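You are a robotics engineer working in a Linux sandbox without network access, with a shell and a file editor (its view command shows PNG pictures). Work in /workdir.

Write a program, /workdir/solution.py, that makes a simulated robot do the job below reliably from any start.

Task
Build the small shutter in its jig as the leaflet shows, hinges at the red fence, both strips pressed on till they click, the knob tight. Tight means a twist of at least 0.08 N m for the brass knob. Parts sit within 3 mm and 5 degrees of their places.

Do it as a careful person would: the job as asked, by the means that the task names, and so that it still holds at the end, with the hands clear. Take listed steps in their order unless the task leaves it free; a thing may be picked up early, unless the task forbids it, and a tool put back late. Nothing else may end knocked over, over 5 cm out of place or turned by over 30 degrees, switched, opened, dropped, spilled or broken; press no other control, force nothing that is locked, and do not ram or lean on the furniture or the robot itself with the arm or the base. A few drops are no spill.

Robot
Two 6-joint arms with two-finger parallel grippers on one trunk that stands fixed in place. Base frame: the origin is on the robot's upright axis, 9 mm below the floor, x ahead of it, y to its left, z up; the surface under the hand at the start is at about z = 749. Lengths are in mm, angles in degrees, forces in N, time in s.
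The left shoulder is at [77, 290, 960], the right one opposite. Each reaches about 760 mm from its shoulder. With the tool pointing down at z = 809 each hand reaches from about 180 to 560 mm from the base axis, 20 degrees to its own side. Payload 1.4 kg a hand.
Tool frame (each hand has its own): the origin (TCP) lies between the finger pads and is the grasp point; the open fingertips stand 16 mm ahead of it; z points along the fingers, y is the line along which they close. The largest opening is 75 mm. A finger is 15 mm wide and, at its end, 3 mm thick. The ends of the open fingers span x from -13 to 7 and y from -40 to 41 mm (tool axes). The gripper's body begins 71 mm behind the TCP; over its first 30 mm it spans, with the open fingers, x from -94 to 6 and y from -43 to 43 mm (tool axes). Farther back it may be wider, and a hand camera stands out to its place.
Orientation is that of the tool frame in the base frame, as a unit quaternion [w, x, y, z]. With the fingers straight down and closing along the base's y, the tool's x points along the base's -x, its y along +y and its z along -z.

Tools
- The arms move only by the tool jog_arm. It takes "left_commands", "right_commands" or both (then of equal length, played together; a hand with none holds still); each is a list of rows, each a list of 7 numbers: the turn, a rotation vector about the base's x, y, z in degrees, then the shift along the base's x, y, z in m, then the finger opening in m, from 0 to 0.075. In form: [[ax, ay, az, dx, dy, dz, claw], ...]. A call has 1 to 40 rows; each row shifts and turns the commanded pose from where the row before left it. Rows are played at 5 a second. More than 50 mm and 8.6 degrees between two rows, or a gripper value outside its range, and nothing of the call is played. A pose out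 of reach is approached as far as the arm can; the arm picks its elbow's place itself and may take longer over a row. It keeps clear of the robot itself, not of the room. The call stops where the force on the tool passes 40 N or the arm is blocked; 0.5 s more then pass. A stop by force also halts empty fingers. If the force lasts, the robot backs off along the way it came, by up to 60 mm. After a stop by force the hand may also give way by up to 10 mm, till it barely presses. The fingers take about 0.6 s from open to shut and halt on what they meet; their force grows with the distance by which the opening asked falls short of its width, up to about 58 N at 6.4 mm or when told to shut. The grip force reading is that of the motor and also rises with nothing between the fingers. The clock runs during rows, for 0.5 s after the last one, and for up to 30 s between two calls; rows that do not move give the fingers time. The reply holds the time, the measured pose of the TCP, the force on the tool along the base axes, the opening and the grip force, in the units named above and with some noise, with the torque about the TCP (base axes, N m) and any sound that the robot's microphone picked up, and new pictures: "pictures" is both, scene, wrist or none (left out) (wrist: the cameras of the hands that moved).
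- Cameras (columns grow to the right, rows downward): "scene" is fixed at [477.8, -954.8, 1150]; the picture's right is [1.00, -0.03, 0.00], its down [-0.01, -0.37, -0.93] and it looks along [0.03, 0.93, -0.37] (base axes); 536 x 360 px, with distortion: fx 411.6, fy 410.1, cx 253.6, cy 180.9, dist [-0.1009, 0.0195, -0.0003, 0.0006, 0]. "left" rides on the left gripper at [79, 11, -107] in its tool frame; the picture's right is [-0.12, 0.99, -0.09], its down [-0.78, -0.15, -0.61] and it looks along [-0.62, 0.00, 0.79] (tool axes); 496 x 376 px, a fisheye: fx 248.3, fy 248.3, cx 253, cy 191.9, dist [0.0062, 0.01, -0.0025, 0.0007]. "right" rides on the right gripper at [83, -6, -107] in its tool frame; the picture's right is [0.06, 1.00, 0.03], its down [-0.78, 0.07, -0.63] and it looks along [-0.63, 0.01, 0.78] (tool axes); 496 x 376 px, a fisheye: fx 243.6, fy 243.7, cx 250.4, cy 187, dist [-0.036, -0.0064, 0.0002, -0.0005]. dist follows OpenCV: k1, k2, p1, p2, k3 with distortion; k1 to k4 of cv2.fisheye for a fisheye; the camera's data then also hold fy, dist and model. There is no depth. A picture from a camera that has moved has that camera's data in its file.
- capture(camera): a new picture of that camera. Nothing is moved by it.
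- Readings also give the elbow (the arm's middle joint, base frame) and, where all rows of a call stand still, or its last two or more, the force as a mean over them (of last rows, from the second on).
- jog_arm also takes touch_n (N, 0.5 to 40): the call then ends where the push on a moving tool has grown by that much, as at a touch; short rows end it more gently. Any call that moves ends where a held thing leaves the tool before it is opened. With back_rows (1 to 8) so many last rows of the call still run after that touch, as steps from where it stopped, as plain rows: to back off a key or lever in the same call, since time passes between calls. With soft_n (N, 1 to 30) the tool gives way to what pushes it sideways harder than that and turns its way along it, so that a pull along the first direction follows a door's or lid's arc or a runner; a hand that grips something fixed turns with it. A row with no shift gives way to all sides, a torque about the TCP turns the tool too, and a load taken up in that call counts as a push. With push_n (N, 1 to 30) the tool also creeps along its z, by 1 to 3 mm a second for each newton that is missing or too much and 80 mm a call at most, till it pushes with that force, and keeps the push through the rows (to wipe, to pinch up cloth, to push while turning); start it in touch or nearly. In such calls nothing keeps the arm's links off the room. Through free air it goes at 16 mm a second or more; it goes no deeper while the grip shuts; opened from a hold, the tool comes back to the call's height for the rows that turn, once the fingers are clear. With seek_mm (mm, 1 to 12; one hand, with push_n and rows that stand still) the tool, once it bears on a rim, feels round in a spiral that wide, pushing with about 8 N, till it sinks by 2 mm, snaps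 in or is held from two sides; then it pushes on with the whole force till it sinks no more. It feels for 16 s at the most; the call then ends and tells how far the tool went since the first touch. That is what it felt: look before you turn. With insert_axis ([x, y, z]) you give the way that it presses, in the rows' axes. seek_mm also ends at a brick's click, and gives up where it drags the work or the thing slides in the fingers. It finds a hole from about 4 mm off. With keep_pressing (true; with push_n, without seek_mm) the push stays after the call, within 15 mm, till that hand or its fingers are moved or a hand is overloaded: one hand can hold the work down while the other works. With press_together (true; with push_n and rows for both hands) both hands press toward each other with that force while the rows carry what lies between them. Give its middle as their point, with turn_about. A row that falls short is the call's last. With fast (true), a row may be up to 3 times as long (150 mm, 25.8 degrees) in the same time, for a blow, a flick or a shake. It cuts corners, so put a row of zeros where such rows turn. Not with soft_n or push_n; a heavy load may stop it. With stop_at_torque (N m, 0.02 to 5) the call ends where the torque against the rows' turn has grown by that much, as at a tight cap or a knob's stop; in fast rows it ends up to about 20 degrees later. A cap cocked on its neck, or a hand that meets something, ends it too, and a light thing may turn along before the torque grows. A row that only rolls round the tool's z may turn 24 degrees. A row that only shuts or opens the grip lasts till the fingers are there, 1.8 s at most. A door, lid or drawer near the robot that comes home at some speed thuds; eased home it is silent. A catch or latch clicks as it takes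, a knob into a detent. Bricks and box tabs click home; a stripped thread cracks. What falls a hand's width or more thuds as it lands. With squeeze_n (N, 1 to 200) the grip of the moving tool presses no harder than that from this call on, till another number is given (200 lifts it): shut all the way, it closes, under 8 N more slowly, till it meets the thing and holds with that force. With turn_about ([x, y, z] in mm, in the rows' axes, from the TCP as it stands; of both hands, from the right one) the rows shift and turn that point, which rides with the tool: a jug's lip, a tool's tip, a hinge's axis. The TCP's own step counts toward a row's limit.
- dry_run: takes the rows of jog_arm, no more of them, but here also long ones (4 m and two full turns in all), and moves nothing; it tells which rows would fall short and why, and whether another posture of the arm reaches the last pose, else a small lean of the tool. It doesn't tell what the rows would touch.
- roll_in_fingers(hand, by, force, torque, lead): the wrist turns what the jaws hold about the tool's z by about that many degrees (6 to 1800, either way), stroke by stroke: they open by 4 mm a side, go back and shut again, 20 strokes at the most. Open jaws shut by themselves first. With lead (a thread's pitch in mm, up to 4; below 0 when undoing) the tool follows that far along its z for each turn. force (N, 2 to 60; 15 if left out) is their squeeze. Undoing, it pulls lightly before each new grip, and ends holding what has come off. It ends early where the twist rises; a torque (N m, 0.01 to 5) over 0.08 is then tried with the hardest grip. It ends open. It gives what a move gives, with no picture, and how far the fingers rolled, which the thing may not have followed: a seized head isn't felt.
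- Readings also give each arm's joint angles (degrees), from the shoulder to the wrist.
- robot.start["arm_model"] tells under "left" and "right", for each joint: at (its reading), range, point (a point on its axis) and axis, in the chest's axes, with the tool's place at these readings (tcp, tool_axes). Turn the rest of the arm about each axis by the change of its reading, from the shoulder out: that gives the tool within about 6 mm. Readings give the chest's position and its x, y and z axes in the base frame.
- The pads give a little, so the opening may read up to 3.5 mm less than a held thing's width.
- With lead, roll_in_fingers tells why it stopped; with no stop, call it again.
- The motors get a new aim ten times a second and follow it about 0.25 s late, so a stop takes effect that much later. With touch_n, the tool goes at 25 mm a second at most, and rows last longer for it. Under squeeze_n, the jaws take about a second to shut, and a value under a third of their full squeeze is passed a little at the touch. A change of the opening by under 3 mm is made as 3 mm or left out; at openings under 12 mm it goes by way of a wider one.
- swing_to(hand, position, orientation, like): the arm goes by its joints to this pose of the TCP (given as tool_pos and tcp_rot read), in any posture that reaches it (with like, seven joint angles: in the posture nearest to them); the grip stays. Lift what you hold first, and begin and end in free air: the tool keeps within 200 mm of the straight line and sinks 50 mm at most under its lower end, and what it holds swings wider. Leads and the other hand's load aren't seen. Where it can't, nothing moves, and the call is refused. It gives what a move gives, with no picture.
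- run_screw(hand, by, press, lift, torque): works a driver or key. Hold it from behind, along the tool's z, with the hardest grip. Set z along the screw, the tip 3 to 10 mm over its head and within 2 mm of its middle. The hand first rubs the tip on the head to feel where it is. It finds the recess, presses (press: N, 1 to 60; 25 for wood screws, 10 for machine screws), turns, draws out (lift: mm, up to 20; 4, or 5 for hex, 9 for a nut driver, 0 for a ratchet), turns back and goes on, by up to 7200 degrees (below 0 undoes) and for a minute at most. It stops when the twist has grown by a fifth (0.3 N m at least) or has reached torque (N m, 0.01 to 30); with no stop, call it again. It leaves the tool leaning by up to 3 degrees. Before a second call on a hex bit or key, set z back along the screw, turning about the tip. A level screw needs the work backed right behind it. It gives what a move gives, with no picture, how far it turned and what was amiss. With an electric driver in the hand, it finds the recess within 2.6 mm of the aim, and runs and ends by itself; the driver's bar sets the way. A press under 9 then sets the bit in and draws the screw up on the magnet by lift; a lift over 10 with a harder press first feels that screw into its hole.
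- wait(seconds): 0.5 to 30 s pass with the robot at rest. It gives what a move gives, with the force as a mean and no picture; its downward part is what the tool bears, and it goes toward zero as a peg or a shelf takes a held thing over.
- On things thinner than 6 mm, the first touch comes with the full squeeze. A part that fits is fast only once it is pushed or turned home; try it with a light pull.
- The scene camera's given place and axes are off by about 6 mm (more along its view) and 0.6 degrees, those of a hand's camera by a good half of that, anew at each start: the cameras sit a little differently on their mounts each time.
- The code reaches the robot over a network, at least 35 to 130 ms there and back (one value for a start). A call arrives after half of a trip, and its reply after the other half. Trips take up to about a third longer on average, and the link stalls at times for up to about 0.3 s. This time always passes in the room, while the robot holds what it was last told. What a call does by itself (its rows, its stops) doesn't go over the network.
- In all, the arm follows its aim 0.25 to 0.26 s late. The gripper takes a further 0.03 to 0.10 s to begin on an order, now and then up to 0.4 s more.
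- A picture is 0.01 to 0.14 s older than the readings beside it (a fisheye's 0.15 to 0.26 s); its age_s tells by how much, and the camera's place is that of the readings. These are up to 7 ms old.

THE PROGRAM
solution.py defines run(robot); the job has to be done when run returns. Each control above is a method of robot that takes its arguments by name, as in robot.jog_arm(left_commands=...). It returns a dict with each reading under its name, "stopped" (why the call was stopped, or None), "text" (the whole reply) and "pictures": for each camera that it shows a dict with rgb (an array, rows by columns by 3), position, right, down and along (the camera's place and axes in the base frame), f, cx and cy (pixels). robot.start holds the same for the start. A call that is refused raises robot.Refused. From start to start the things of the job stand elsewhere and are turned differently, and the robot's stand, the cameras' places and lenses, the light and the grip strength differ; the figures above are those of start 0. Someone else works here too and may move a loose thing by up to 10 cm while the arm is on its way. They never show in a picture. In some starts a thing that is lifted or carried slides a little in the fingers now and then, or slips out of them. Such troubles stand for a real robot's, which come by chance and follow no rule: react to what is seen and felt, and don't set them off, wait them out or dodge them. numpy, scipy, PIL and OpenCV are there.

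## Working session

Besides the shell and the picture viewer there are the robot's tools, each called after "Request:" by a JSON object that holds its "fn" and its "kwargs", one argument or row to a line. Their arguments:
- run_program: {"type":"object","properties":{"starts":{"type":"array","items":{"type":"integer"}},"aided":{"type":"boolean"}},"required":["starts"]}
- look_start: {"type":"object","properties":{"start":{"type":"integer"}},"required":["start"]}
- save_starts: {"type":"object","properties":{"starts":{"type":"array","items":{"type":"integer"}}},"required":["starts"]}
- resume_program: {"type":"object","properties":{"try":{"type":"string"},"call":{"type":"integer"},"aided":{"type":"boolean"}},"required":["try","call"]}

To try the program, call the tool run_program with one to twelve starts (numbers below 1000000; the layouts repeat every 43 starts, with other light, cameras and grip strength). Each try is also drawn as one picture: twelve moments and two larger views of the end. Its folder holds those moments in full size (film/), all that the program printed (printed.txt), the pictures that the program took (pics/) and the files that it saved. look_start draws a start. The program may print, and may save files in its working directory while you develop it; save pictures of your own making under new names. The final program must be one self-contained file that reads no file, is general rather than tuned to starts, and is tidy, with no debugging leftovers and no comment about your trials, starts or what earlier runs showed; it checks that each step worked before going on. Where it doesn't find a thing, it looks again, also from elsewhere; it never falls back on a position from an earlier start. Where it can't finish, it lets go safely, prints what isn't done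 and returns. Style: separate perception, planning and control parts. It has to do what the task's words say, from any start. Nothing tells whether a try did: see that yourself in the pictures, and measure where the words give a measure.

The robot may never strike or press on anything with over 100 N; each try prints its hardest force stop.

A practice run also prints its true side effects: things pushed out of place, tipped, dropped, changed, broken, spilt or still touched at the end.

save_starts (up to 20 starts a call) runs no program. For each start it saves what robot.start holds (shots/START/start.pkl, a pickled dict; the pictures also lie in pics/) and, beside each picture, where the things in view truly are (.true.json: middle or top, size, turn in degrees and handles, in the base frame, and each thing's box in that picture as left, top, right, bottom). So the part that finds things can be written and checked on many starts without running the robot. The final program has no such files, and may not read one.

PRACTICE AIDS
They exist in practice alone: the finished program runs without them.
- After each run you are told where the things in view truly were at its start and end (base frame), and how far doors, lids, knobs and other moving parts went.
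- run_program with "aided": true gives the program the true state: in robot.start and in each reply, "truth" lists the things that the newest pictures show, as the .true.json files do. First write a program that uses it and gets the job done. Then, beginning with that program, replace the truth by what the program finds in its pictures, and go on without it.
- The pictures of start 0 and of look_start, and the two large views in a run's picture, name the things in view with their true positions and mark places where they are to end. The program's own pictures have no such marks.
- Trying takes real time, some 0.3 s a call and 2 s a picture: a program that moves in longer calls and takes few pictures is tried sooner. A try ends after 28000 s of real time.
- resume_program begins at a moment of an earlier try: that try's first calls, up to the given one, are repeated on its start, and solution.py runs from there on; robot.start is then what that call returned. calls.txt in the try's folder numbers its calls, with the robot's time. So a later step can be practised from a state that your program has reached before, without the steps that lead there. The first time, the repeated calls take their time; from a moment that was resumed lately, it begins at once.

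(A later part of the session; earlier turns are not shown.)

```bash
cd /workdir && cat src/b_perception.py
```

```text
# ======================================================================================================================
# Perception: pictures, one filter for the places of things and the errors of the arms, and finding things
# ======================================================================================================================


def read_joints(hand, reply):
    """The joint angles of a reply in this file's convention, sharpened by the tool position read with them."""
    joints = np.array(reply[hand + '_joint angles'], float)[[0, 1, 3, 4, 5, 6]] - [0, 0, 0, 0, 90, 0]
    if hand == 'left':
        joints[[0, 4, 5]] *= -1
    frames = joint_frames(hand, joints)
    at = frames[6][:3, 3]
    rates = (adjoint(shift(*-at)) @ joint_twists(frames))[:3]
    return joints + rates.T @ np.linalg.solve(rates @ rates.T + 8 * np.eye(3), reply[hand + '_tool_pos'] - at)


def resample(image, pixels, order=cv2.INTER_LINEAR):
    """The image at a two-dimensional array of pixel positions."""
    return cv2.remap(image, pixels.astype(np.float32), None, order)


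class Lens:
    def __init__(self, picture):
        self.focal = np.array([picture['f'], picture.get('fy', picture['f'])])
        self.centre = np.array([picture['cx'], picture['cy']])
        self.bend = np.r_[picture['dist'][::-1], 1]
        self.size = picture['rgb'].shape[:2]

    def project(self, points):
        radius = np.hypot(points[..., 0], points[..., 1]) + 1e-9
        angle = np.minimum(np.arctan2(radius, points[..., 2]), 1.6)
        return points[..., :2] * (angle * np.polyval(self.bend, angle ** 2) / radius)[..., None] * self.focal + self.centre

    def clear_field(self, bodies):
        """The pixels inside the lens's circle that none of the bodies (posed in the camera frame) covers."""
        covered = np.ones(self.size, np.uint8)
        cv2.circle(covered, np.int32(self.centre), self.size[1] // 2 - 5, 0, -1)
        for shape, pose in bodies:
            for corners in shape.corners:
                ends = apply(pose, corners)
                points = np.linspace(ends[:, None], ends[None], 7).reshape(-1, 3)
                points = points[unit(points)[:, 2] > 0.25]
                if len(points) > 2 and norm(ends).min() > 35:
                    cv2.fillConvexPoly(covered, cv2.convexHull(np.int32(self.project(points).round())), 1)
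        covered[[0, -1]] = 1
        return 1 - cv2.dilate(covered, np.ones((7, 7), np.uint8))


class View:
    """A picture of a hand camera, with the posture of both arms when it was taken."""

    def __init__(self, hand, picture, joints, gaps):
        self.hand, self.joints, self.gaps, self.picture = hand, joints, gaps, picture
        red, green, blue = cv2.split(cv2.GaussianBlur(picture['rgb'].astype(np.float32), (0, 0), 0.7) + 12)
        light = 0.3 * red + 0.59 * green + 0.11 * blue
        self.tones = cv2.merge([np.log(light), np.log(green * blue) / 2 - np.log(red), light, (green + blue) / 2 - red])
        self.blueness = np.log(blue / green)
        self.clear = None

    def slopes(self, blur):
        """Steps of lightness and coolness, indexed by tone, row, column and direction."""
        soft = cv2.GaussianBlur(self.tones[..., :2], (0, 0), blur)
        steps = np.stack([cv2.Sobel(soft, -1, 1, 0), cv2.Sobel(soft, -1, 0, 1)], -1) * (2.5 * blur / 8)
        return np.ascontiguousarray(steps.transpose(2, 0, 1, 3))

    def steps_across(self, edges, pixels, reach=6.0):
        """For each edge sample, where the picture steps along its normal in the expected sense, and how strongly."""
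        offsets = np.arange(-reach - 1, reach + 1.01, 0.5)
        line = pixels[:, None] + offsets[:, None] * edges.normal[:, None]
        along = edges.normal[:, None, ::-1] * [1.1, -1.1]
        profile = sum(resample(self.tones, line + k * along, cv2.INTER_CUBIC) for k in (-1, 0, 1)) / 3
        change = profile[:, 2:] - profile[:, :-2]
        size = np.hypot(change[..., 2], change[..., 3])
        before, here, after = size[:, :-2], size[:, 1:-1], size[:, 2:]
        expected = change[np.arange(len(pixels)), 1:-1, edges.tone] * edges.sense[:, None]
        strength = np.minimum(here / (profile[:, 2:-2, 2].clip(0) + 30), 0.15)
        strength *= (here > before) & (here >= after) & ((expected > 0.025) | (edges.sense[:, None] == 0)) & (strength > 0.02)
        fraction = (after - before) / np.maximum(2 * here - before - after, 1e-6)
        return offsets[2:-2] + 0.25 * fraction.clip(-1, 1), strength


class Node:
    """A frame whose pose in its parent is estimated by the scene's filter."""

    def __init__(self, scene, parent, local, spread):
        self.scene, self.parent, self.local = scene, parent, local
        self.block = scene.enrol(self, spread)

    @property
    def pose(self):
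        return self.parent.pose @ self.local if self.parent else self.local

    def own_twists(self):
        return adjoint(self.pose)

    def twists(self):
        """How this frame moves in the base frame with each number of the filter's state."""
        matrix = self.parent.twists() if self.parent else np.zeros((6, len(self.scene.doubt)))
        matrix[:, self.block] = self.own_twists()
        return matrix

    def nudge(self, change):
        self.local = self.local @ from_twist(change)


class Thing(Node):
    def __init__(self, scene, kind):
        super().__init__(scene, scene.table, np.eye(4), np.zeros(6))
        self.kind, self.shape, self.found = kind, SHAPES[kind], False

    @property
    def half(self):
        return self.shape.half * self.scene.scale

    @property
    def held(self):
        return isinstance(self.parent, Tool)

    def body(self, pose=None):
        return self.shape, (self.pose if pose is None else pose) @ np.diag([self.scene.scale] * 3 + [1])


class Tool(Node):
    """Where a hand truly is: each joint has a fixed offset, sags under weight and has some play."""
    PLAY = 0.12

    def __init__(self, scene, hand):
        self.hand, self.joints, self.gap, self.cache = hand, np.zeros(6), OPEN, (None, None, None)
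        shoulder = Node(scene, None, shift(*SHOULDER[hand]), [1.5, 1.5, 1.5, 0.5, 0.5, 0.1])
        super().__init__(scene, shoulder, np.r_[np.zeros(6), 0, 0.03, 0.03, 0.5, 0.4, 0, np.zeros(6)],
                         [0.6, 0.6, 0.8, 1.5, 1.5, 1.5, 0, 0.06, 0.08, 0.3, 0.3, 0.3] + [self.PLAY] * 6)

    def errors(self, joints):
        return self.local[:6] + self.local[6:12] * weight_torques(joint_frames(self.hand, joints)) + self.local[12:]

    def frames_at(self, joints):
        mount = self.parent.pose @ shift(*-SHOULDER[self.hand])
        return [mount @ frame for frame in joint_frames(self.hand, joints + self.errors(joints))]

    def roughly_for(self, poses):
        return backward(self.hand, shift(*SHOULDER[self.hand]) @ inv(self.parent.pose) @ poses) - self.local[:6]

    def joints_for(self, pose):
        """The readings at which the tool truly has this pose."""
        true = self.roughly_for(pose) + self.local[:6]
        return true - self.errors(true - self.errors(true))

    @property
    def frames(self):
        if self.cache[0] is not self.joints or self.cache[1] is not self.local:
            self.cache = self.joints, self.local, self.frames_at(self.joints)
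        return self.cache[2]

    @property
    def pose(self):
        return self.frames[6]

    def bodies(self):
        return arm_bodies(self.frames, self.gap)

    def own_twists(self):
        twists = joint_twists(self.frames)
        return np.c_[twists, twists * weight_torques(self.frames), twists]

    def nudge(self, change):
        self.local = self.local + change

    def follow(self, joints, gap):
        """Takes new readings; what was known about the play fades as the joints move."""
        keep = np.exp(-np.abs(joints - self.joints) / 15 - norm(joints - self.joints) / 100)
        play = np.arange(self.block.stop - 6, self.block.stop)
        self.joints, self.gap, self.local = joints, gap, self.local * np.r_[np.ones(12), keep]
        doubt = self.scene.doubt
        doubt[play] *= keep[:, None]
        doubt[:, play] *= keep
        doubt[play, play] += (1 - keep ** 2) * self.PLAY ** 2


class Match:
    """How many samples of a thing's long and of its short edges were in view, and how many of them were seen."""

    def __init__(self, counts=(0, 0, 0, 0)):
        self.counts = np.array(counts, float)
        self.long, self.long_seen, self.short, self.short_seen = counts
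        self.total, self.seen = self.long + self.short, self.long_seen + self.short_seen
        self.share = self.seen / max(self.total, 1)
        self.score = self.seen - 0.45 * self.total

    def __add__(self, other):
        return Match(self.counts + other.counts)


class Scene:
    """All that is believed about the bench and the arms, with one covariance; its first number is the kit's size."""

    def __init__(self, start):
        self.scale, self.doubt, self.nodes = 1.0, np.array([[0.025 ** 2]]), []
        self.random = np.random.default_rng(0)
        self.table = Node(self, None, shift(z=740.0), [0, 0, 9, 0, 0, 0])
        self.tools, self.cameras, self.lenses, self.grey = {}, {}, {}, dict.fromkeys(HANDS, 0.0)
        for hand in HANDS:
            picture = start['pictures'][hand]
            tool = self.tools[hand] = Tool(self, hand)
            tool.joints = read_joints(hand, start)
            given = shift(*picture['position'])
            given[:3, :3] = Rotation.from_matrix(np.c_[picture['right'], picture['down'], picture['along']]).as_matrix()
            self.cameras[hand] = Node(self, tool, inv(forward(hand, tool.joints)) @ given, [2.5, 2.5, 3.5, .2, .2, .2])
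            self.lenses[hand] = Lens(picture)
        self.things = [Thing(self, kind) for kind in list(SHAPES) + ['cross rail'] + ['slat'] * 7]
        self.jig, self.bench = self.all('jig')[0], None

    def all(self, *kinds):
        return [thing for thing in self.things if thing.kind.endswith(kinds)]

    def known(self):
        return [thing for thing in self.things if thing.found]

    def mark_bench(self):
        """Notes the outline of all that is known, in the jig's frame: within it there surely is bench."""
        points = np.vstack([apply(inv(self.jig.pose) @ thing.body()[1], thing.shape.points) for thing in self.known()])
        self.bench = points[ConvexHull(points[:, :2]).vertices]

    # ---- the filter

    def enrol(self, node, spread):
        block = slice(len(self.doubt), len(self.doubt) + len(spread))
        self.doubt = np.pad(self.doubt, (0, len(spread)))
        self.doubt[block, block] = np.diag(np.square(spread))
        self.nodes.append(node)
        return block

    def nudge(self, change):
        self.scale += change[0]
        for node in self.nodes:
            if change[node.block].any():
                node.nudge(change[node.block])

    def save(self):
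        return self.scale, self.doubt.copy(), [dict(vars(node)) for node in self.nodes]

    def restore(self, saved):
        self.scale, self.doubt = saved[0], saved[1].copy()
        for node, fields in zip(self.nodes, saved[2]):
            vars(node).update(fields)

    def put(self, thing, parent, local, spread):
        """Believes a thing to be at this pose in its parent; the spread is given along the thing's own axes."""
        thing.parent, thing.local, thing.found = parent, local, True
        grows = local[:3, 3] * ([0, 0, 1] if parent is self.table else isinstance(parent, Thing))
        relation = np.zeros((6, len(self.doubt)))
        relation[:3, 0] = grows @ local[:3, :3] / self.scale
        self.relate(thing, relation)
        self.loosen(thing, spread)

    def relate(self, thing, relation):
        self.doubt[thing.block] = relation @ self.doubt
        self.doubt[:, thing.block] = self.doubt @ relation.T

    def loosen(self, thing, spread, frame=None):
        """Allows that a thing has moved by about this much, along its own axes or those of the given frame."""
        motion = np.diag(spread) if frame is None else adjoint(inv(thing.pose) @ frame) * spread
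        self.doubt[thing.block, thing.block] += motion @ motion.T

    def attach(self, thing, parent):
        """Lets a thing ride with another parent from where it is."""
        self.relate(thing, adjoint(inv(thing.pose)) @ (thing.twists() - parent.twists()))
        thing.parent, thing.local = parent, inv(parent.pose) @ thing.pose

    def relabel(self, thing, symmetry):
        """Describes a thing by another of its frames that look alike."""
        self.relate(thing, adjoint(inv(symmetry)) @ np.eye(len(self.doubt))[thing.block])
        thing.local = thing.local @ symmetry

    def spread(self, thing, other):
        """The standard deviation of a thing's pose against another frame, along the thing's axes."""
        relation = adjoint(inv(thing.pose)) @ (thing.twists() - other.twists())
        return np.sqrt(np.abs(np.diag(relation @ self.doubt @ relation.T)))

    def constrain(self, thing, parent, local, spread):
        """Takes in that a thing must be about at this pose in the given frame."""
        relation = adjoint(inv(thing.pose)) @ (thing.twists() - parent.twists())
        gain = self.doubt @ relation.T @ inv(relation @ self.doubt @ relation.T + np.diag(np.square(spread)))
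        self.nudge(gain @ to_twist(inv(thing.pose) @ parent.pose @ local))
        self.doubt -= gain @ relation @ self.doubt

    # ---- what a picture should show

    def enter(self, view):
        """Sets the arms as they were for this view and gives the pose of its camera."""
        for hand in HANDS:
            self.tools[hand].follow(view.joints[hand], view.gaps[hand])
        camera = self.cameras[view.hand].pose
        if view.clear is None:
            bodies = self.tools[view.hand].bodies()[:3] + self.tools[OTHER[view.hand]].bodies() + [(CHEST, shift())]
            view.clear = self.lenses[view.hand].clear_field([(shape, inv(camera) @ pose) for shape, pose in bodies])
        return camera

    def cast(self, origin, rays):
        """What each ray meets first: how far along, which material and the normal there."""
        depth = (self.table.pose[2, 3] - origin[2]) / np.minimum(rays[:, 2], -1e-6)
        material, normal = np.full(len(rays), WOOD), np.tile([0.0, 0, 1], (len(rays), 1))
        for thing in self.known():
            shape, pose = thing.body()
            back = inv(pose)
            index, along, piece, facing = shape.cast(apply(back, origin), rays @ back[:3, :3].T)
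            nearer = along < depth[index]
            index = index[nearer]
            depth[index], material[index] = along[nearer], shape.material[piece[nearer]]
            normal[index] = unit(facing[nearer] @ pose[:3, :3].T)
        return depth, material, normal

    def edges_at(self, hand, points, tangents):
        """Pixels and pixel normals of edge points in the camera frame, and how the pixels move with a twist there."""
        lens = self.lenses[hand]
        pixels = lens.project(points)
        slide = np.stack([lens.project(points + step) - pixels for step in 0.01 * np.eye(3)], -1) * 100
        direction = np.einsum('nij,nj->ni', slide, tangents)
        spin = np.radians(np.cross(points[:, None], slide))
        return pixels, unit(direction)[:, ::-1] * [-1, 1], np.concatenate([slide, spin], -1)

    def outline(self, view, things, short=True):
        """The samples of the things' edges that should show in a view, and the step in tone to expect at each."""
        camera = self.enter(view)
        eye, rows = camera[:3, 3], []
        for number, thing in enumerate(things):
            pose, samples = inv(camera) @ thing.pose, thing.shape.samples
            rows.append(np.c_[apply(pose, samples[:, :3] * self.scale), samples[:, 3:6] @ pose[:3, :3].T,
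                              samples[:, 6:], samples[:, :3] @ pose[:3, :3].T, np.full(len(samples), number)])
        rows = np.vstack(rows)
        across = np.cross(rows[:, 3:6], unit(rows[:, :3]))
        rows[:, :3] += self.scale * rows[:, 6:7] * unit(across)
        in_view = resample(view.clear, self.lenses[view.hand].project(rows[:, None, :3]), cv2.INTER_NEAREST)[:, 0]
        rows = rows[(in_view > 0) & (norm(across) > 0.3) & (norm(rows[:, :3]) < 620) & (short | (rows[:, 8] > 40))]
        rays = rows[:, :3] @ camera[:3, :3].T
        rows = rows[(1 - self.cast(eye, rays)[0]) * norm(rays) < 0.8 + rows[:, 6]]

        points, count = rows[:, :3], len(rows)
        pixels, normal, motion = self.edges_at(view.hand, points, rows[:, 3:6])
        aside = unit(np.cross(rows[:, 3:6], points))
        aside *= 2.2 / np.einsum('ni,nij,nj->n', normal, motion[..., :3], aside)[:, None]
        rays = np.vstack([points - aside, points + aside]) @ camera[:3, :3].T
        depth, material, facing = self.cast(eye, rays)
        away = (depth[:, None] * rays).reshape(2, count, 3) - points @ camera[:3, :3].T
        material, facing = material.reshape(2, count), facing.reshape(2, count, 3)
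        adjoins = (np.abs((away * facing).sum(-1)) < 0.2 + rows[:, 6] + (rows[:, 8] < 2.5)) & (norm(away) < 25)
        is_hole = rows[:, 7] >= 0
        material[1, is_hole & (material[1] == GREEN)] = DARK
        light = LIGHTNESS[material] + 0.7 * facing[..., 2].clip(0) - 0.25 * ~adjoins
        lighter, cooler = light[1] - light[0], COOLNESS[material[1]] - COOLNESS[material[0]]
        tone = (np.abs(cooler) > 0.3).astype(int)
        step = np.where(tone, cooler, lighter)
        in_front = ~adjoins & (depth.reshape(2, count) < 1) & (facing[..., 2] < 0.99)
        shiny = (material == BRASS).sum(0) == 1
        use = adjoins.any(0) & ((np.abs(step) > 0.17) | shiny) & ~in_front.any(0) & (material != BRASS).any(0)
        tone[shiny], step[shiny] = 0, 0
        use &= ~((rows[:, 6] > 0) & adjoins.all(0) & (material[0] == material[1]))

        owner = rows[:, 12].astype(int)
        moves = np.zeros((count, 2, 6 * len(things) + 2))
        for number in range(len(things)):
            moves[owner == number, :, 6 * number:6 * number + 6] = motion[owner == number]
        moves[..., -2] = np.einsum('nij,nj->ni', motion[..., :3], rows[:, 9:12])
        moves[..., -1] = normal * -np.sign(lighter)[:, None]
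        return SimpleNamespace(pixels=pixels[use], normal=normal[use], moves=moves[use], tone=tone[use],
                               sense=np.sign(step[use]), owner=owner[use], short=rows[use, 8] < 40,
                               trust=np.where((adjoins & (facing[..., 2] > 0.9) & (material != WOOD)).any(0), 1, 0.4)[use])

    # ---- fitting it to the picture

    def align_roughly(self, view, edges, prior):
        """Searches the uncertain directions at random, on blurred pictures, for the best overlay of the edges."""
        values, vectors = np.linalg.eigh(prior)
        root = vectors * np.sqrt(values.clip(0))
        some = self.random.permutation(len(edges.pixels))[:350]
        moves = edges.moves[some] @ root
        normal = edges.normal[some]
        if np.percentile(norm(np.einsum('ni,nik->nk', normal, moves)), 97) < 1.5:
            return np.zeros(len(prior))
        modes = np.linalg.svd(moves.reshape(-1, len(prior)), full_matrices=False)[2][:6]
        moves, sense = moves @ modes.T, edges.sense[some, None]
        mean, scatter, limit = np.zeros(len(modes)), 1.5 * np.eye(len(modes)), np.array(view.clear.shape[::-1]) - 1
        for blur, count in ((3.5, 900), (2.5, 400), (1.7, 300), (1.2, 200), (1.0, 200)):
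            tries = np.vstack([mean, 0 * mean, self.random.multivariate_normal(mean, scatter, count)])
            u, v = np.clip(edges.pixels[some, :, None] + moves @ tries.T + 0.5, 0, limit[:, None]).astype(int).swapaxes(0, 1)
            steps = np.einsum('nti,ni->nt', view.slopes(blur)[edges.tone[some, None], v, u], normal)
            steps = np.where(sense, steps * sense, np.abs(steps))
            fit = np.where(view.clear[v, u], np.tanh(steps.clip(0) / 0.25), 0.3) * (1 + edges.tone[some, None])
            best = tries[np.argsort(0.004 * norm(tries) ** 2 - fit.mean(0))[:count // 25]]
            mean, scatter = best[:3].mean(0), 1.2 * np.cov(best.T) + 0.1 * scatter
        return root @ modes.T @ best[0]

    @staticmethod
    def align_finely(view, edges, prior, drawn_at, guess):
        """Robust least squares on the edges. Gives their information, its vector and which samples were seen."""
        rates = np.einsum('ni,nik->nk', edges.normal, edges.moves)
        offsets, strength = view.steps_across(edges, edges.pixels + edges.moves @ (guess - drawn_at))
        offsets += (rates @ guess)[:, None]
        every = np.arange(len(rates))
        for width in (2.5, 2.0, 1.5, 1.2, 1.0, 0.8, 0.8):
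            miss = offsets - (rates @ guess)[:, None]
            choice = (strength * np.exp(-0.5 * (miss / (width + 0.5)) ** 2)).argmax(1)
            miss = np.where(strength[every, choice] > 0, miss[every, choice], 99)
            weight = edges.trust * (strength[every, choice] / 0.1).clip(0, 1) / (1 + (miss / width) ** 2) ** 2
            seen = np.exp(-(miss / 1.2) ** 4)
            if width < 1:
                weight *= (np.bincount(edges.owner, seen) > 0.35 * np.bincount(edges.owner) + 2)[edges.owner]
            weighted = rates.T * weight / (0.7 * width) ** 2
            information, vector = weighted @ rates, weighted @ offsets[every, choice]
            guess = prior @ np.linalg.solve(np.eye(len(prior)) + information @ prior, vector)
        return information, vector, seen

    def absorb(self, view, draw, relation, noise):
        """One filter update from the edges that draw() predicts; relation ties their motion to the state."""
        prior = relation @ self.doubt @ relation.T + noise
        change = np.zeros(len(self.doubt))
        for attempt in range(3):
            edges = draw()
            if len(edges.pixels) < 6:
                self.nudge(-change)
                return edges, np.zeros(len(edges.pixels))
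            drawn_at = relation @ change
            guess = drawn_at if attempt else self.align_roughly(view, edges, prior)
            information, vector, seen = self.align_finely(view, edges, prior, drawn_at, guess)
            gain = self.doubt @ relation.T @ inv(np.eye(len(prior)) + information @ prior)
            self.nudge(gain @ vector - change)
            change = gain @ vector
            if np.abs(edges.moves @ (relation @ change - drawn_at)).max() < 2.5:
                break
        self.doubt -= gain @ information @ relation @ self.doubt
        self.doubt = (self.doubt + self.doubt.T) / 2
        return edges, seen

    def track(self, view, things, short=True):
        """Corrects the belief by the outlines of these things in a view, and tells how well each matched."""
        camera = self.enter(view)
        size = 6 * len(things) + 2
        relation, noise = np.zeros((size, len(self.doubt))), np.zeros((size, size))
        relation[-2, 0], noise[-1, -1] = 1, 0.25 ** 2
        camera_twists = self.cameras[view.hand].twists()
        for number, thing in enumerate(things):
            block = slice(6 * number, 6 * number + 6)
            relation[block] = adjoint(inv(camera)) @ (thing.twists() - camera_twists)
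            seen_as = inv(camera) @ thing.pose
            blur = (0.1 + norm(seen_as[:3, 3]) / 1500) * MODEL_ROUGHNESS.get(thing.kind, 1)
            motion = adjoint(seen_as) * blur * np.r_[1, 1, 1, 40 / thing.half[[1, 0, 0]].clip(12)]
            noise[block, block] = motion @ motion.T
        edges, seen = self.absorb(view, lambda: self.outline(view, things, short), relation, noise)
        matches = {}
        for number, thing in enumerate(things):
            long, short = (edges.owner == number) & ~edges.short, (edges.owner == number) & edges.short
            matches[thing] = Match((long.sum(), seen[long].sum(), short.sum(), seen[short].sum()))
        return matches

    def calibrate_mount(self, view):
        """Finds where the camera sits on the hand from the outline of the open fingers."""
        self.enter(view)
        camera, half_gap = self.cameras[view.hand], view.gaps[view.hand] / 2
        rows = np.vstack([Shape().line(a, b) for a, b in zip(FINGER_OUTLINE, FINGER_OUTLINE[1:])])
        points, tangents = rows[:, :3] + [0, half_gap, 0], rows[:, 3:6]
        points, tangents = np.r_[points, points * [1, -1, 1]], np.r_[tangents, tangents * [-1, 1, -1]]
        ones = np.ones(len(points), int)

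        def draw():
            back = inv(camera.local)
            pixels, normal, moves = self.edges_at(view.hand, apply(back, points), tangents @ back[:3, :3].T)
            return SimpleNamespace(pixels=pixels, normal=normal, moves=moves, tone=0 * ones, sense=ones,
                                   owner=0 * ones, trust=2 * ones)

        view.clear = np.ones_like(view.clear)
        self.absorb(view, draw, -np.eye(len(self.doubt))[camera.block], np.diag([0.02, 0.02, 0.1, 0, 0, 0]))
        view.clear = None
        on_fingers = [(6, y, z) for y in range(-30, 31, 10) for z in (-74, -78, -82)]
        self.grey[view.hand] = self.lenses[view.hand].project(apply(inv(camera.local), on_fingers))


MODEL_ROUGHNESS = {'jig': 2, 'knob': 3, 'rack': 6}
FITTINGS = ('jig', 'rack', 'rest', 'leaflet')
```

```bash
cd /workdir && cat src/c_finder.py src/d_planning.py
```

```text
class Plan:
    """The coolness of a level square around a point, merged from several views, as seen from above."""
    CELL = 2.5

    def __init__(self, scene, views, middle, reach, height, tone=lambda view: view.tones[..., 1]):
        self.middle, self.reach = np.array(middle[:2]), reach
        x, y = np.meshgrid(*[np.arange(-reach, reach + 1, self.CELL) + m for m in self.middle])
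        self.points = np.dstack([x, y, np.full_like(x, scene.table.pose[2, 3] + height)]).astype(np.float32)
        total, weights = np.zeros(x.shape), np.full(x.shape, 1e-9)
        for view in views:
            camera = scene.enter(view)
            local = apply(inv(camera).astype(np.float32), self.points)
            pixels = scene.lenses[view.hand].project(local)
            steep = (camera[2, 3] - self.points[..., 2]) / norm(local)
            weight = resample(view.clear, pixels, cv2.INTER_NEAREST) * (steep > 0.3) * steep ** 8
            total += weight * (resample(tone(view), pixels) - np.median(resample(tone(view), scene.grey[view.hand][None])))
            weights += weight
        self.seen = weights > 1e-6
        self.coolness = (total / weights).astype(np.float32)

    def along(self, pose, xs, y):
        cells = (apply(pose, np.c_[xs, 0 * xs + y, 0 * xs])[:, :2] - self.middle + self.reach) / self.CELL
        return resample(self.coolness, cells[None])[0]

    def spots(self, boxes, count, apart, sense=1, where=True):
        """Level poses at which a pattern of boxes (x, y, length, width, weight) fits best, with their scores."""
        size = len(self.coolness)
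        values = np.where(self.seen, self.coolness, np.median(self.coolness[self.seen]) if self.seen.any() else 0)
        values = np.float32(sense * values)
        best, heading = np.full((size, size), -np.inf, np.float32), np.zeros((size, size))
        for angle in np.arange(0, 180, 2.5):
            matrix = cv2.getRotationMatrix2D([self.reach / self.CELL] * 2, angle, 1)
            turned = cv2.warpAffine(values, matrix, (size, size), borderMode=cv2.BORDER_REPLICATE)

            def mean(x, y, length, width):
                box = cv2.blur(turned, [2 * int(side / self.CELL / 2) + 1 for side in (length, width)])
                return np.roll(box, (-round(y / self.CELL), -round(x / self.CELL)), (0, 1))

            score = cv2.warpAffine(boxes(mean), matrix, (size, size), flags=cv2.WARP_INVERSE_MAP | cv2.INTER_LINEAR)
            heading[score > best] = angle
            best = np.maximum(best, score)
        best[~(self.seen & where)] = -np.inf
        found = []
        while len(found) < count and best.max() > 0.04:
            cell = np.unravel_index(best.argmax(), best.shape)
            pose = shift(*self.points[cell][:2]) @ turn('z', heading[cell])
            found.append((best[cell], pose))
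            best[(np.abs(apply(inv(pose), self.points)[..., :2]) < apart).all(-1)] = -np.inf
        return found


def bar_pattern(length, width):
    """A bar that is cooler than both its sides in each of its thirds, and cooler than what lies beyond its ends."""
    def score(mean):
        thirds = [mean(x, 0, length / 3, width - 4) for x in (-length / 3, 0, length / 3)]
        sides = [mean(0, y * (width / 2 + 9), length, 10) for y in (-1, 1)]
        ends = sum(mean(x * (length / 2 - 12), 0, 20, width - 4) - mean(x * (length / 2 + 12), 0, 20, width - 4)
                   for x in (-1, 1))
        return 0.7 * (np.minimum.reduce(thirds) - 0.7 * np.maximum(*sides) - 0.3 * np.minimum(*sides)) + 0.15 * ends
    return score


def comb_pattern(scale):
    """Eight slats side by side in their rack."""
    def score(mean):
        pitch, length = RACK_PITCH * scale, 140 * scale
        return (sum(mean(0, (k - 3.5) * pitch, length, 7) for k in range(8)) / 8
                - sum(mean(0, (k - 4) * pitch, length, 7) for k in range(9)) / 9)
    return score


ROUGHLY_LEVEL = np.array([6, 4, 0.1, 0.1, 0.05, 1.5])


class Finder:
    """Finds things whose place isn't known: guesses from plans of the bench, each tested on the pictures."""

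    def __init__(self, scene):
        self.scene = scene

    def best_views(self, views, thing, count):
        """The views that together show most of a thing."""
        points, worth = apply(thing.body()[1], thing.shape.samples[::4, :3]), []
        for view in views:
            camera = self.scene.enter(view)
            local = apply(inv(camera), points)
            clear = resample(view.clear, self.scene.lenses[view.hand].project(local[:, None]), cv2.INTER_NEAREST)[:, 0]
            worth.append(clear * (camera[2, 3] - points[:, 2]) ** 2 / norm(local) ** 3)
        worth, chosen = np.array(worth), []
        for _ in range(min(count, len(views))):
            chosen.append(worth.sum(1).argmax())
            worth *= np.where(worth[chosen[-1]] > 0, 0.5, 1)
            worth[chosen] = -1
        return [views[k] for k in chosen]

    def settle_on(self, views, guesses, least=0.6):
        """Tries guesses (thing, parent, local pose, spread) on the views and keeps the best if it is good enough."""
        scene, before, results = self.scene, self.scene.save(), []
        for thing, parent, local, spread in guesses:
            scene.put(thing, parent, local, spread)
            if not results:
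                views = self.best_views(views, thing, 3)
            match = sum((scene.track(view, [thing])[thing] for view in views), Match())
            trace('guess', thing.kind, thing.pose[:3, 3], match.counts, match.share, match.score)
            results.append((match, thing, scene.save()))
            scene.restore(before)
        match, thing, after = max(results, key=lambda result: result[0].score)
        if match.share < least or match.seen < 12:
            return None
        scene.restore(after)
        return thing

    def lying(self, thing, spot, height=0.0):
        return spot @ shift(z=thing.half[2] + height * self.scene.scale)

    def jig(self, views):
        """The jig is found by its red fence."""
        scene, fences = self.scene, []
        for view in views:
            plan = Plan(scene, [view], (500, 0), 450, JIG_RIM)
            fences += [(score, spot, view) for score, spot in plan.spots(bar_pattern(334, 12), 1, 0, sense=-1)]
        for _, spot, view in sorted(fences, key=lambda fence: -fence[0])[:3]:
            guesses = [(scene.jig, scene.table, spot @ turn('z', angle) @ shift(y=-104), [8, 4, 0, 0.02, 0.02, 1.5])
                       for angle in (0, 180)]
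            if self.settle_on([view], guesses, least=0.55):
                return

    def unexplained(self, points):
        """Which points are on the bench, in front of the leaflet and not on a loose thing that is known."""
        on_jig = apply(inv(self.scene.jig.pose), points)
        free = (np.abs(on_jig[..., 0]) < 680) & (on_jig[..., 1] > -260) & (on_jig[..., 1] < 560)
        for thing in self.scene.known():
            local = apply(inv(thing.pose), points)
            if thing.kind == 'leaflet':
                free &= (local[..., 1] < 0) | (np.abs(local[..., 0]) > thing.half[0] + 0.1 * local[..., 1])
            elif thing.kind not in FITTINGS:
                local = apply(inv(thing.pose), points * [1, 1, 0] + [0, 0, thing.pose[2, 3]])
                free &= (np.abs(local) > thing.half + 5).any(-1)
        return free

    def leaflet(self, views):
        """The leaflet's foot is a long step from wood to paper behind the red fence."""
        scene, leaflet = self.scene, self.scene.all('leaflet')[0]
        plan = Plan(scene, views, apply(scene.jig.pose, [0, 280, 0]), 550, 0)
        on_jig = apply(inv(scene.jig.pose), plan.points)
        behind = (np.abs(on_jig[..., 0]) < 220) & (on_jig[..., 1] > 125) & (on_jig[..., 1] < 420)

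        plan.coolness = plan.coolness.clip(np.percentile(plan.coolness[behind], 15), None)

        def foot(mean):
            steps = np.sort([mean(x, 6, 90, 8) - mean(x, -8, 90, 10) for x in (-135, -45, 45, 135)], 0)
            return np.maximum(steps[:3].mean(0), -steps[1:].mean(0))

        for score, spot in plan.spots(foot, 4, (100, 15), where=behind):
            facing = spot[:3, 1] @ scene.jig.pose[:3, 1]
            spot = spot @ turn('z', 180 * (facing < 0))
            xs = np.arange(-350, 351, 5.0)
            step = plan.along(spot, xs, 6) - plan.along(spot, xs, -7)
            usual = np.median(step[40:100])
            if abs(facing) > 0.8 and usual > 0.05:
                gain = np.cumsum(step.clip(0, 0.7 * usual) - 0.3 * usual)
                width = xs - xs[:, None]
                merit = np.where((width > 370) & (width < 500), gain - gain[:, None], -np.inf)
                ends = xs[list(np.unravel_index(merit.argmax(), merit.shape))]
                leaflet.shape = leaflet_shape((np.ptp(ends) / 2 + 5) / scene.scale)
                scene.put(leaflet, scene.jig, inv(scene.jig.local) @ spot @ shift(ends.mean(), -2), np.zeros(6))
                return

    def knob(self, views):
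        """The knob is a small spot that is yellower than the wood around it."""
        scene, knob = self.scene, self.scene.all('knob')[0]
        plan = Plan(scene, views, apply(scene.jig.pose, [0, 100, 0]), 450, 10, lambda view: view.blueness)
        free = self.unexplained(plan.points) & plan.seen
        blue = np.where(plan.seen, plan.coolness, 9).clip(None, np.percentile(plan.coolness[free], 50))
        disc = cv2.getStructuringElement(cv2.MORPH_ELLIPSE, (17, 17))
        yellow = free * cv2.GaussianBlur(cv2.morphologyEx(blue, cv2.MORPH_BLACKHAT, disc), (0, 0), 2.5)
        for _ in range(3):
            spot = plan.points[np.unravel_index(yellow.argmax(), yellow.shape)]
            trace('round', spot, yellow.max())
            guess = knob, scene.table, self.lying(knob, shift(*spot[:2])), [6, 6, 0.1, 0.1, 0.1, 0]
            if yellow.max() < 0.04 or self.settle_on(views, [guess]):
                return
            yellow[norm(plan.points - spot) < 25] = 0

    def parts(self, views, things):
        """Finds stiles, strips and rails that lie as they were laid out."""
        scene = self.scene
        plan = Plan(scene, views, apply(scene.jig.pose, [0, 80, 0]), 750, 20)
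        for kinds, length in ((('stile', 'strip'), 310), (('rail',), 194)):
            free = self.unexplained(plan.points)
            for _, spot in plan.spots(bar_pattern(length * scene.scale, 33), 7, (length / 2, 24), where=free):
                missing = {thing.kind: thing for thing in things if thing.kind.endswith(kinds) and not thing.found}
                guesses = [(thing, scene.table, self.lying(thing, spot @ turn('z', angle), REST_TOP * ('strip' in kind)),
                            ROUGHLY_LEVEL) for kind, thing in missing.items() for angle in (0, 180)[:1 + ('stile' in kind)]]
                if guesses:
                    self.settle_on(views, guesses)

    def rack(self, views):
        scene, rack = self.scene, self.scene.all('rack')[0]
        plan = Plan(scene, views, apply(scene.jig.pose, [0, 80, 0]), 750, 22)
        for _, spot in plan.spots(comb_pattern(scene.scale), 3, (60, 15), where=self.unexplained(plan.points)):
            before = scene.save()
            scene.put(rack, scene.table, spot, [6, 5, 0, 0.02, 0.02, 1.5])
            for k, slat in enumerate(scene.all('slat')):
                local = self.lying(slat, shift(y=(k - 3.5) * RACK_PITCH * scene.scale), RACK_FLOOR)
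                scene.put(slat, rack, local, [0, 0.5, 0.3, 3, 0.1, 0.5])
            chosen = self.best_views(views, rack, 3)
            for view in chosen:
                scene.track(view, scene.all('slat'), short=False)
            good = [self.settle_on(chosen, [(slat, rack, slat.local, [10, 0.5, 0.3, 3, 0.1, 0.3])], least=0.4)
                    for slat in scene.all('slat')]
            if sum(map(bool, good)) >= 6:
                return
            scene.restore(before)

    def rest(self):
        """The rest lies under the two strips."""
        scene, strips = self.scene, self.scene.all('strip')
        if all(strip.found for strip in strips):
            local = strips[0].local.copy()
            local[:3, 3] = (strips[0].local[:3, 3] + strips[1].local[:3, 3]) * [0.5, 0.5, 0]
            scene.put(scene.all('rest')[0], scene.table, local, np.zeros(6))


# ======================================================================================================================
# Planning: free ways, places to look from, grasps, and how a part gets to its seat
# ======================================================================================================================

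TRUNK = link_shape((-150, 135), (-410, 410), (300, 1040))
WALL = [link_shape((-1100, -655), (-600, 900), (0, 135)), link_shape((-1100, -740), (-600, 900), (0, 900))]
FINGERS_DOWN = turn('y', 180)


def posture(hand, inward, reach, height, tilt=0.0, lean=0.0, roll=0.0):
    """Joint angles that put the fingers, pointing about down, at polar coordinates around the arm's first axis."""
    swing = inward * (-1 if hand == 'left' else 1)
    return backward(hand, shift(*SHOULDER[hand][:2]) @ turn('z', swing) @ shift(reach, 0, height)
                    @ turn('y', 180 - tilt) @ turn('x', lean) @ turn('z', roll))


def between(hand, start, goal, stride, angle):
    """Postures on the straight way in joint space, without the start, at most this far apart."""
    places = forward(hand, np.linspace(start, goal, 9))[:, :3, 3]
    count = max(8 * norm(np.diff(places, axis=0)).max() / stride, np.abs(goal - start).sum() / angle / 1.6, 1)
    return list(np.linspace(start, goal, int(np.ceil(count)) + 1)[1:])


class Body:
    """A shape at a pose, ready for distance tests."""

    def __init__(self, shape, pose, padding=0.0):
        self.shape, self.back, self.padding = shape, inv(pose), padding
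        self.points = apply(pose, shape.points)
        self.low, self.high = self.points.min(0) - padding, self.points.max(0) + padding

    def room(self, other, enough):
        """The distance to another body, if that is less than enough."""
        if max((self.low - other.high).max(), (other.low - self.high).max()) > enough:
            return enough
        padding = self.padding + other.padding
        for one, two in ((self, other), (other, self)):
            points, reach = apply(two.back, one.points), max(enough + padding, 0)
            points = points[((points > two.shape.low - reach) & (points < two.shape.high + reach)).all(1)]
            if len(points):
                enough = min(enough, two.shape.distance(points).min() - padding)
        return enough


def padded_arm(frames, gap, extra=0.0):
    return [Body(*body, padding + extra) for body, padding in zip(arm_bodies(frames, gap), (0, 0, 4, 10, 10))]


class Space:
    """What one arm, with the thing that it holds, has to keep clear of."""
    MARGIN = 16.0

    def __init__(self, scene, hand, without=(), alone=False):
        self.hand, self.tool, self.floor = hand, scene.tools[hand], scene.table.pose[2, 3]
        other = scene.tools[OTHER[hand]]
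        things = [thing for thing in scene.known() if thing not in without]
        self.held = [thing for thing in things if thing.parent is self.tool]
        self.bodies = [Body(*thing.body(), 14 * (thing.kind == 'leaflet')) for thing in things if thing not in self.held]
        self.bodies.append(Body(TRUNK, shift(), -self.MARGIN))
        if scene.jig.found:
            self.bodies += [Body(shape, scene.jig.pose, -self.MARGIN) for shape in WALL]
        if not alone:
            self.bodies += padded_arm(other.frames, other.gap, 20)

    def room_for(self, bodies, enough, floor=True):
        if floor:
            enough = min(enough, *[body.low[2] - self.floor for body in bodies])
        for body, obstacle in itertools.product(bodies, self.bodies):
            enough = body.room(obstacle, enough)
        return enough

    def room(self, joints, gap=None, enough=MARGIN, floor=True):
        frames = self.tool.frames_at(joints)
        held = [Body(*thing.body(frames[6] @ thing.local)) for thing in self.held]
        return self.room_for(padded_arm(frames, self.tool.gap if gap is None else gap) + held, enough, floor)

    def route(self, goal, gap=None):
        """Postures that lead freely from where the arm is to the goal, or None."""
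        start = self.tool.joints
        ends = [(forward(self.hand, end)[:3, 3], self.room(end, gap) - 3) for end in (start, goal)]

        def free(one, two):
            for joints in between(self.hand, one, two, 22, 7):
                place = forward(self.hand, joints)[:3, 3]
                needed = min(self.MARGIN, *[room + 0.2 * norm(place - end) for end, room in ends])
                if self.room(joints, gap, needed) < needed:
                    return False
            return True

        def withdrawn(joints, up, out=0):
            change = [out if self.hand == 'left' else -out, -up, 0, up, 0, 0]
            return np.clip(joints + change, JOINT_LOW + 3, JOINT_HIGH - 3)

        def tucked(joints):
            return np.r_[joints[0], 15, 82, 72, 0, joints[5]]

        middle = (start + goal) / 2
        for detour in ([], [withdrawn(middle, 6)], [withdrawn(middle, 14)], [withdrawn(start, 7), withdrawn(goal, 7)],
                       [withdrawn(start, 3, 15), withdrawn(goal, 3, 15)], [tucked(middle)], [tucked(start), tucked(goal)]):
            stops = [start, *detour, goal]
            if all(map(free, stops, stops[1:])):
                return stops[1:]
        random, trees = np.random.default_rng(0), ([[start]], [[goal]])
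        for k in range(300):
            tree, other = trees[k % 2], trees[1 - k % 2]
            branch = tree[random.integers(len(tree))]
            stop = withdrawn(random.normal(0.8 * branch[-1] + 0.2 * tucked(branch[-1]), [14, 8, 8, 12, 12, 20]), 0)
            if free(branch[-1], stop):
                tree.append(branch + [stop])
                nearest = min(other, key=lambda twig: norm(twig[-1] - stop))
                if free(stop, nearest[-1]):
                    return (tree[-1] + nearest[::-1])[::-1 if k % 2 else 1][1:]
        return None


class Lookout:
    """Chooses postures from which a hand's camera sees given points well."""

    def __init__(self, scene, hand):
        self.scene, self.hand = scene, hand
        drawn = np.random.default_rng(0).uniform([-60, 200, 800, -25, -25, -105], [85, 560, 1040, 35, 25, 105], (9000, 6))
        postures = posture(hand, *drawn.T)
        self.postures = postures[joint_room(postures) > 5]
        mount = scene.cameras[hand].local
        self.cameras = forward(hand, self.postures) @ mount
        field = scene.lenses[hand].clear_field(hand_bodies(inv(mount), OPEN))
        self.field = ((cv2.distanceTransform(field, cv2.DIST_L2, 3) - 6) / 30).clip(0, 1)

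    def worth(self, cameras, points):
        """How well each of the cameras sees each of the points: about 1 from 300 mm straight above."""
        rays = points - cameras[:, None, :3, 3]
        clear = resample(self.field, self.scene.lenses[self.hand].project(rays @ cameras[:, :3, :3]), cv2.INTER_NEAREST)
        return clear * unit(rays)[..., 2] ** 2 * 300 / norm(rays).clip(170)

    def route(self, points, weights=1.0, unlike=(), others=()):
        """The way to the best free posture, or None.

        Its camera is away from the places in unlike, and it leaves room for the other arm's postures in others.
        """
        worth = self.worth(self.cameras, points) ** 0.5 * weights
        worth *= 1 - np.abs(self.postures - self.scene.tools[self.hand].joints).sum(1, keepdims=True) / 2000
        for place in unlike:
            worth *= (norm(self.cameras[:, None, :3, 3] - place) / 90).clip(0.5, 1)
        space, other = Space(self.scene, self.hand), self.scene.tools[OTHER[self.hand]]
        for joints in others:
            space.bodies += padded_arm(other.frames_at(joints), other.gap, 20)
        free = []
        for k in np.argsort(-worth.sum(1))[:min(1500, np.count_nonzero(worth.sum(1)))]:
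            if len(free) < 25 and space.room(self.postures[k], OPEN, 35) >= 35:
                eye = self.cameras[k, :3, 3]
                for shape, pose in other.bodies():
                    hidden, along = shape.cast(apply(inv(pose), eye), (points - eye) @ pose[:3, :3])[:2]
                    worth[k, hidden[along < 1]] = 0
                free.append(k)
        routes = (space.route(self.postures[k], OPEN) for k in sorted(free, key=lambda k: -worth[k].sum())[:4])
        return next(filter(None, routes), None)
```

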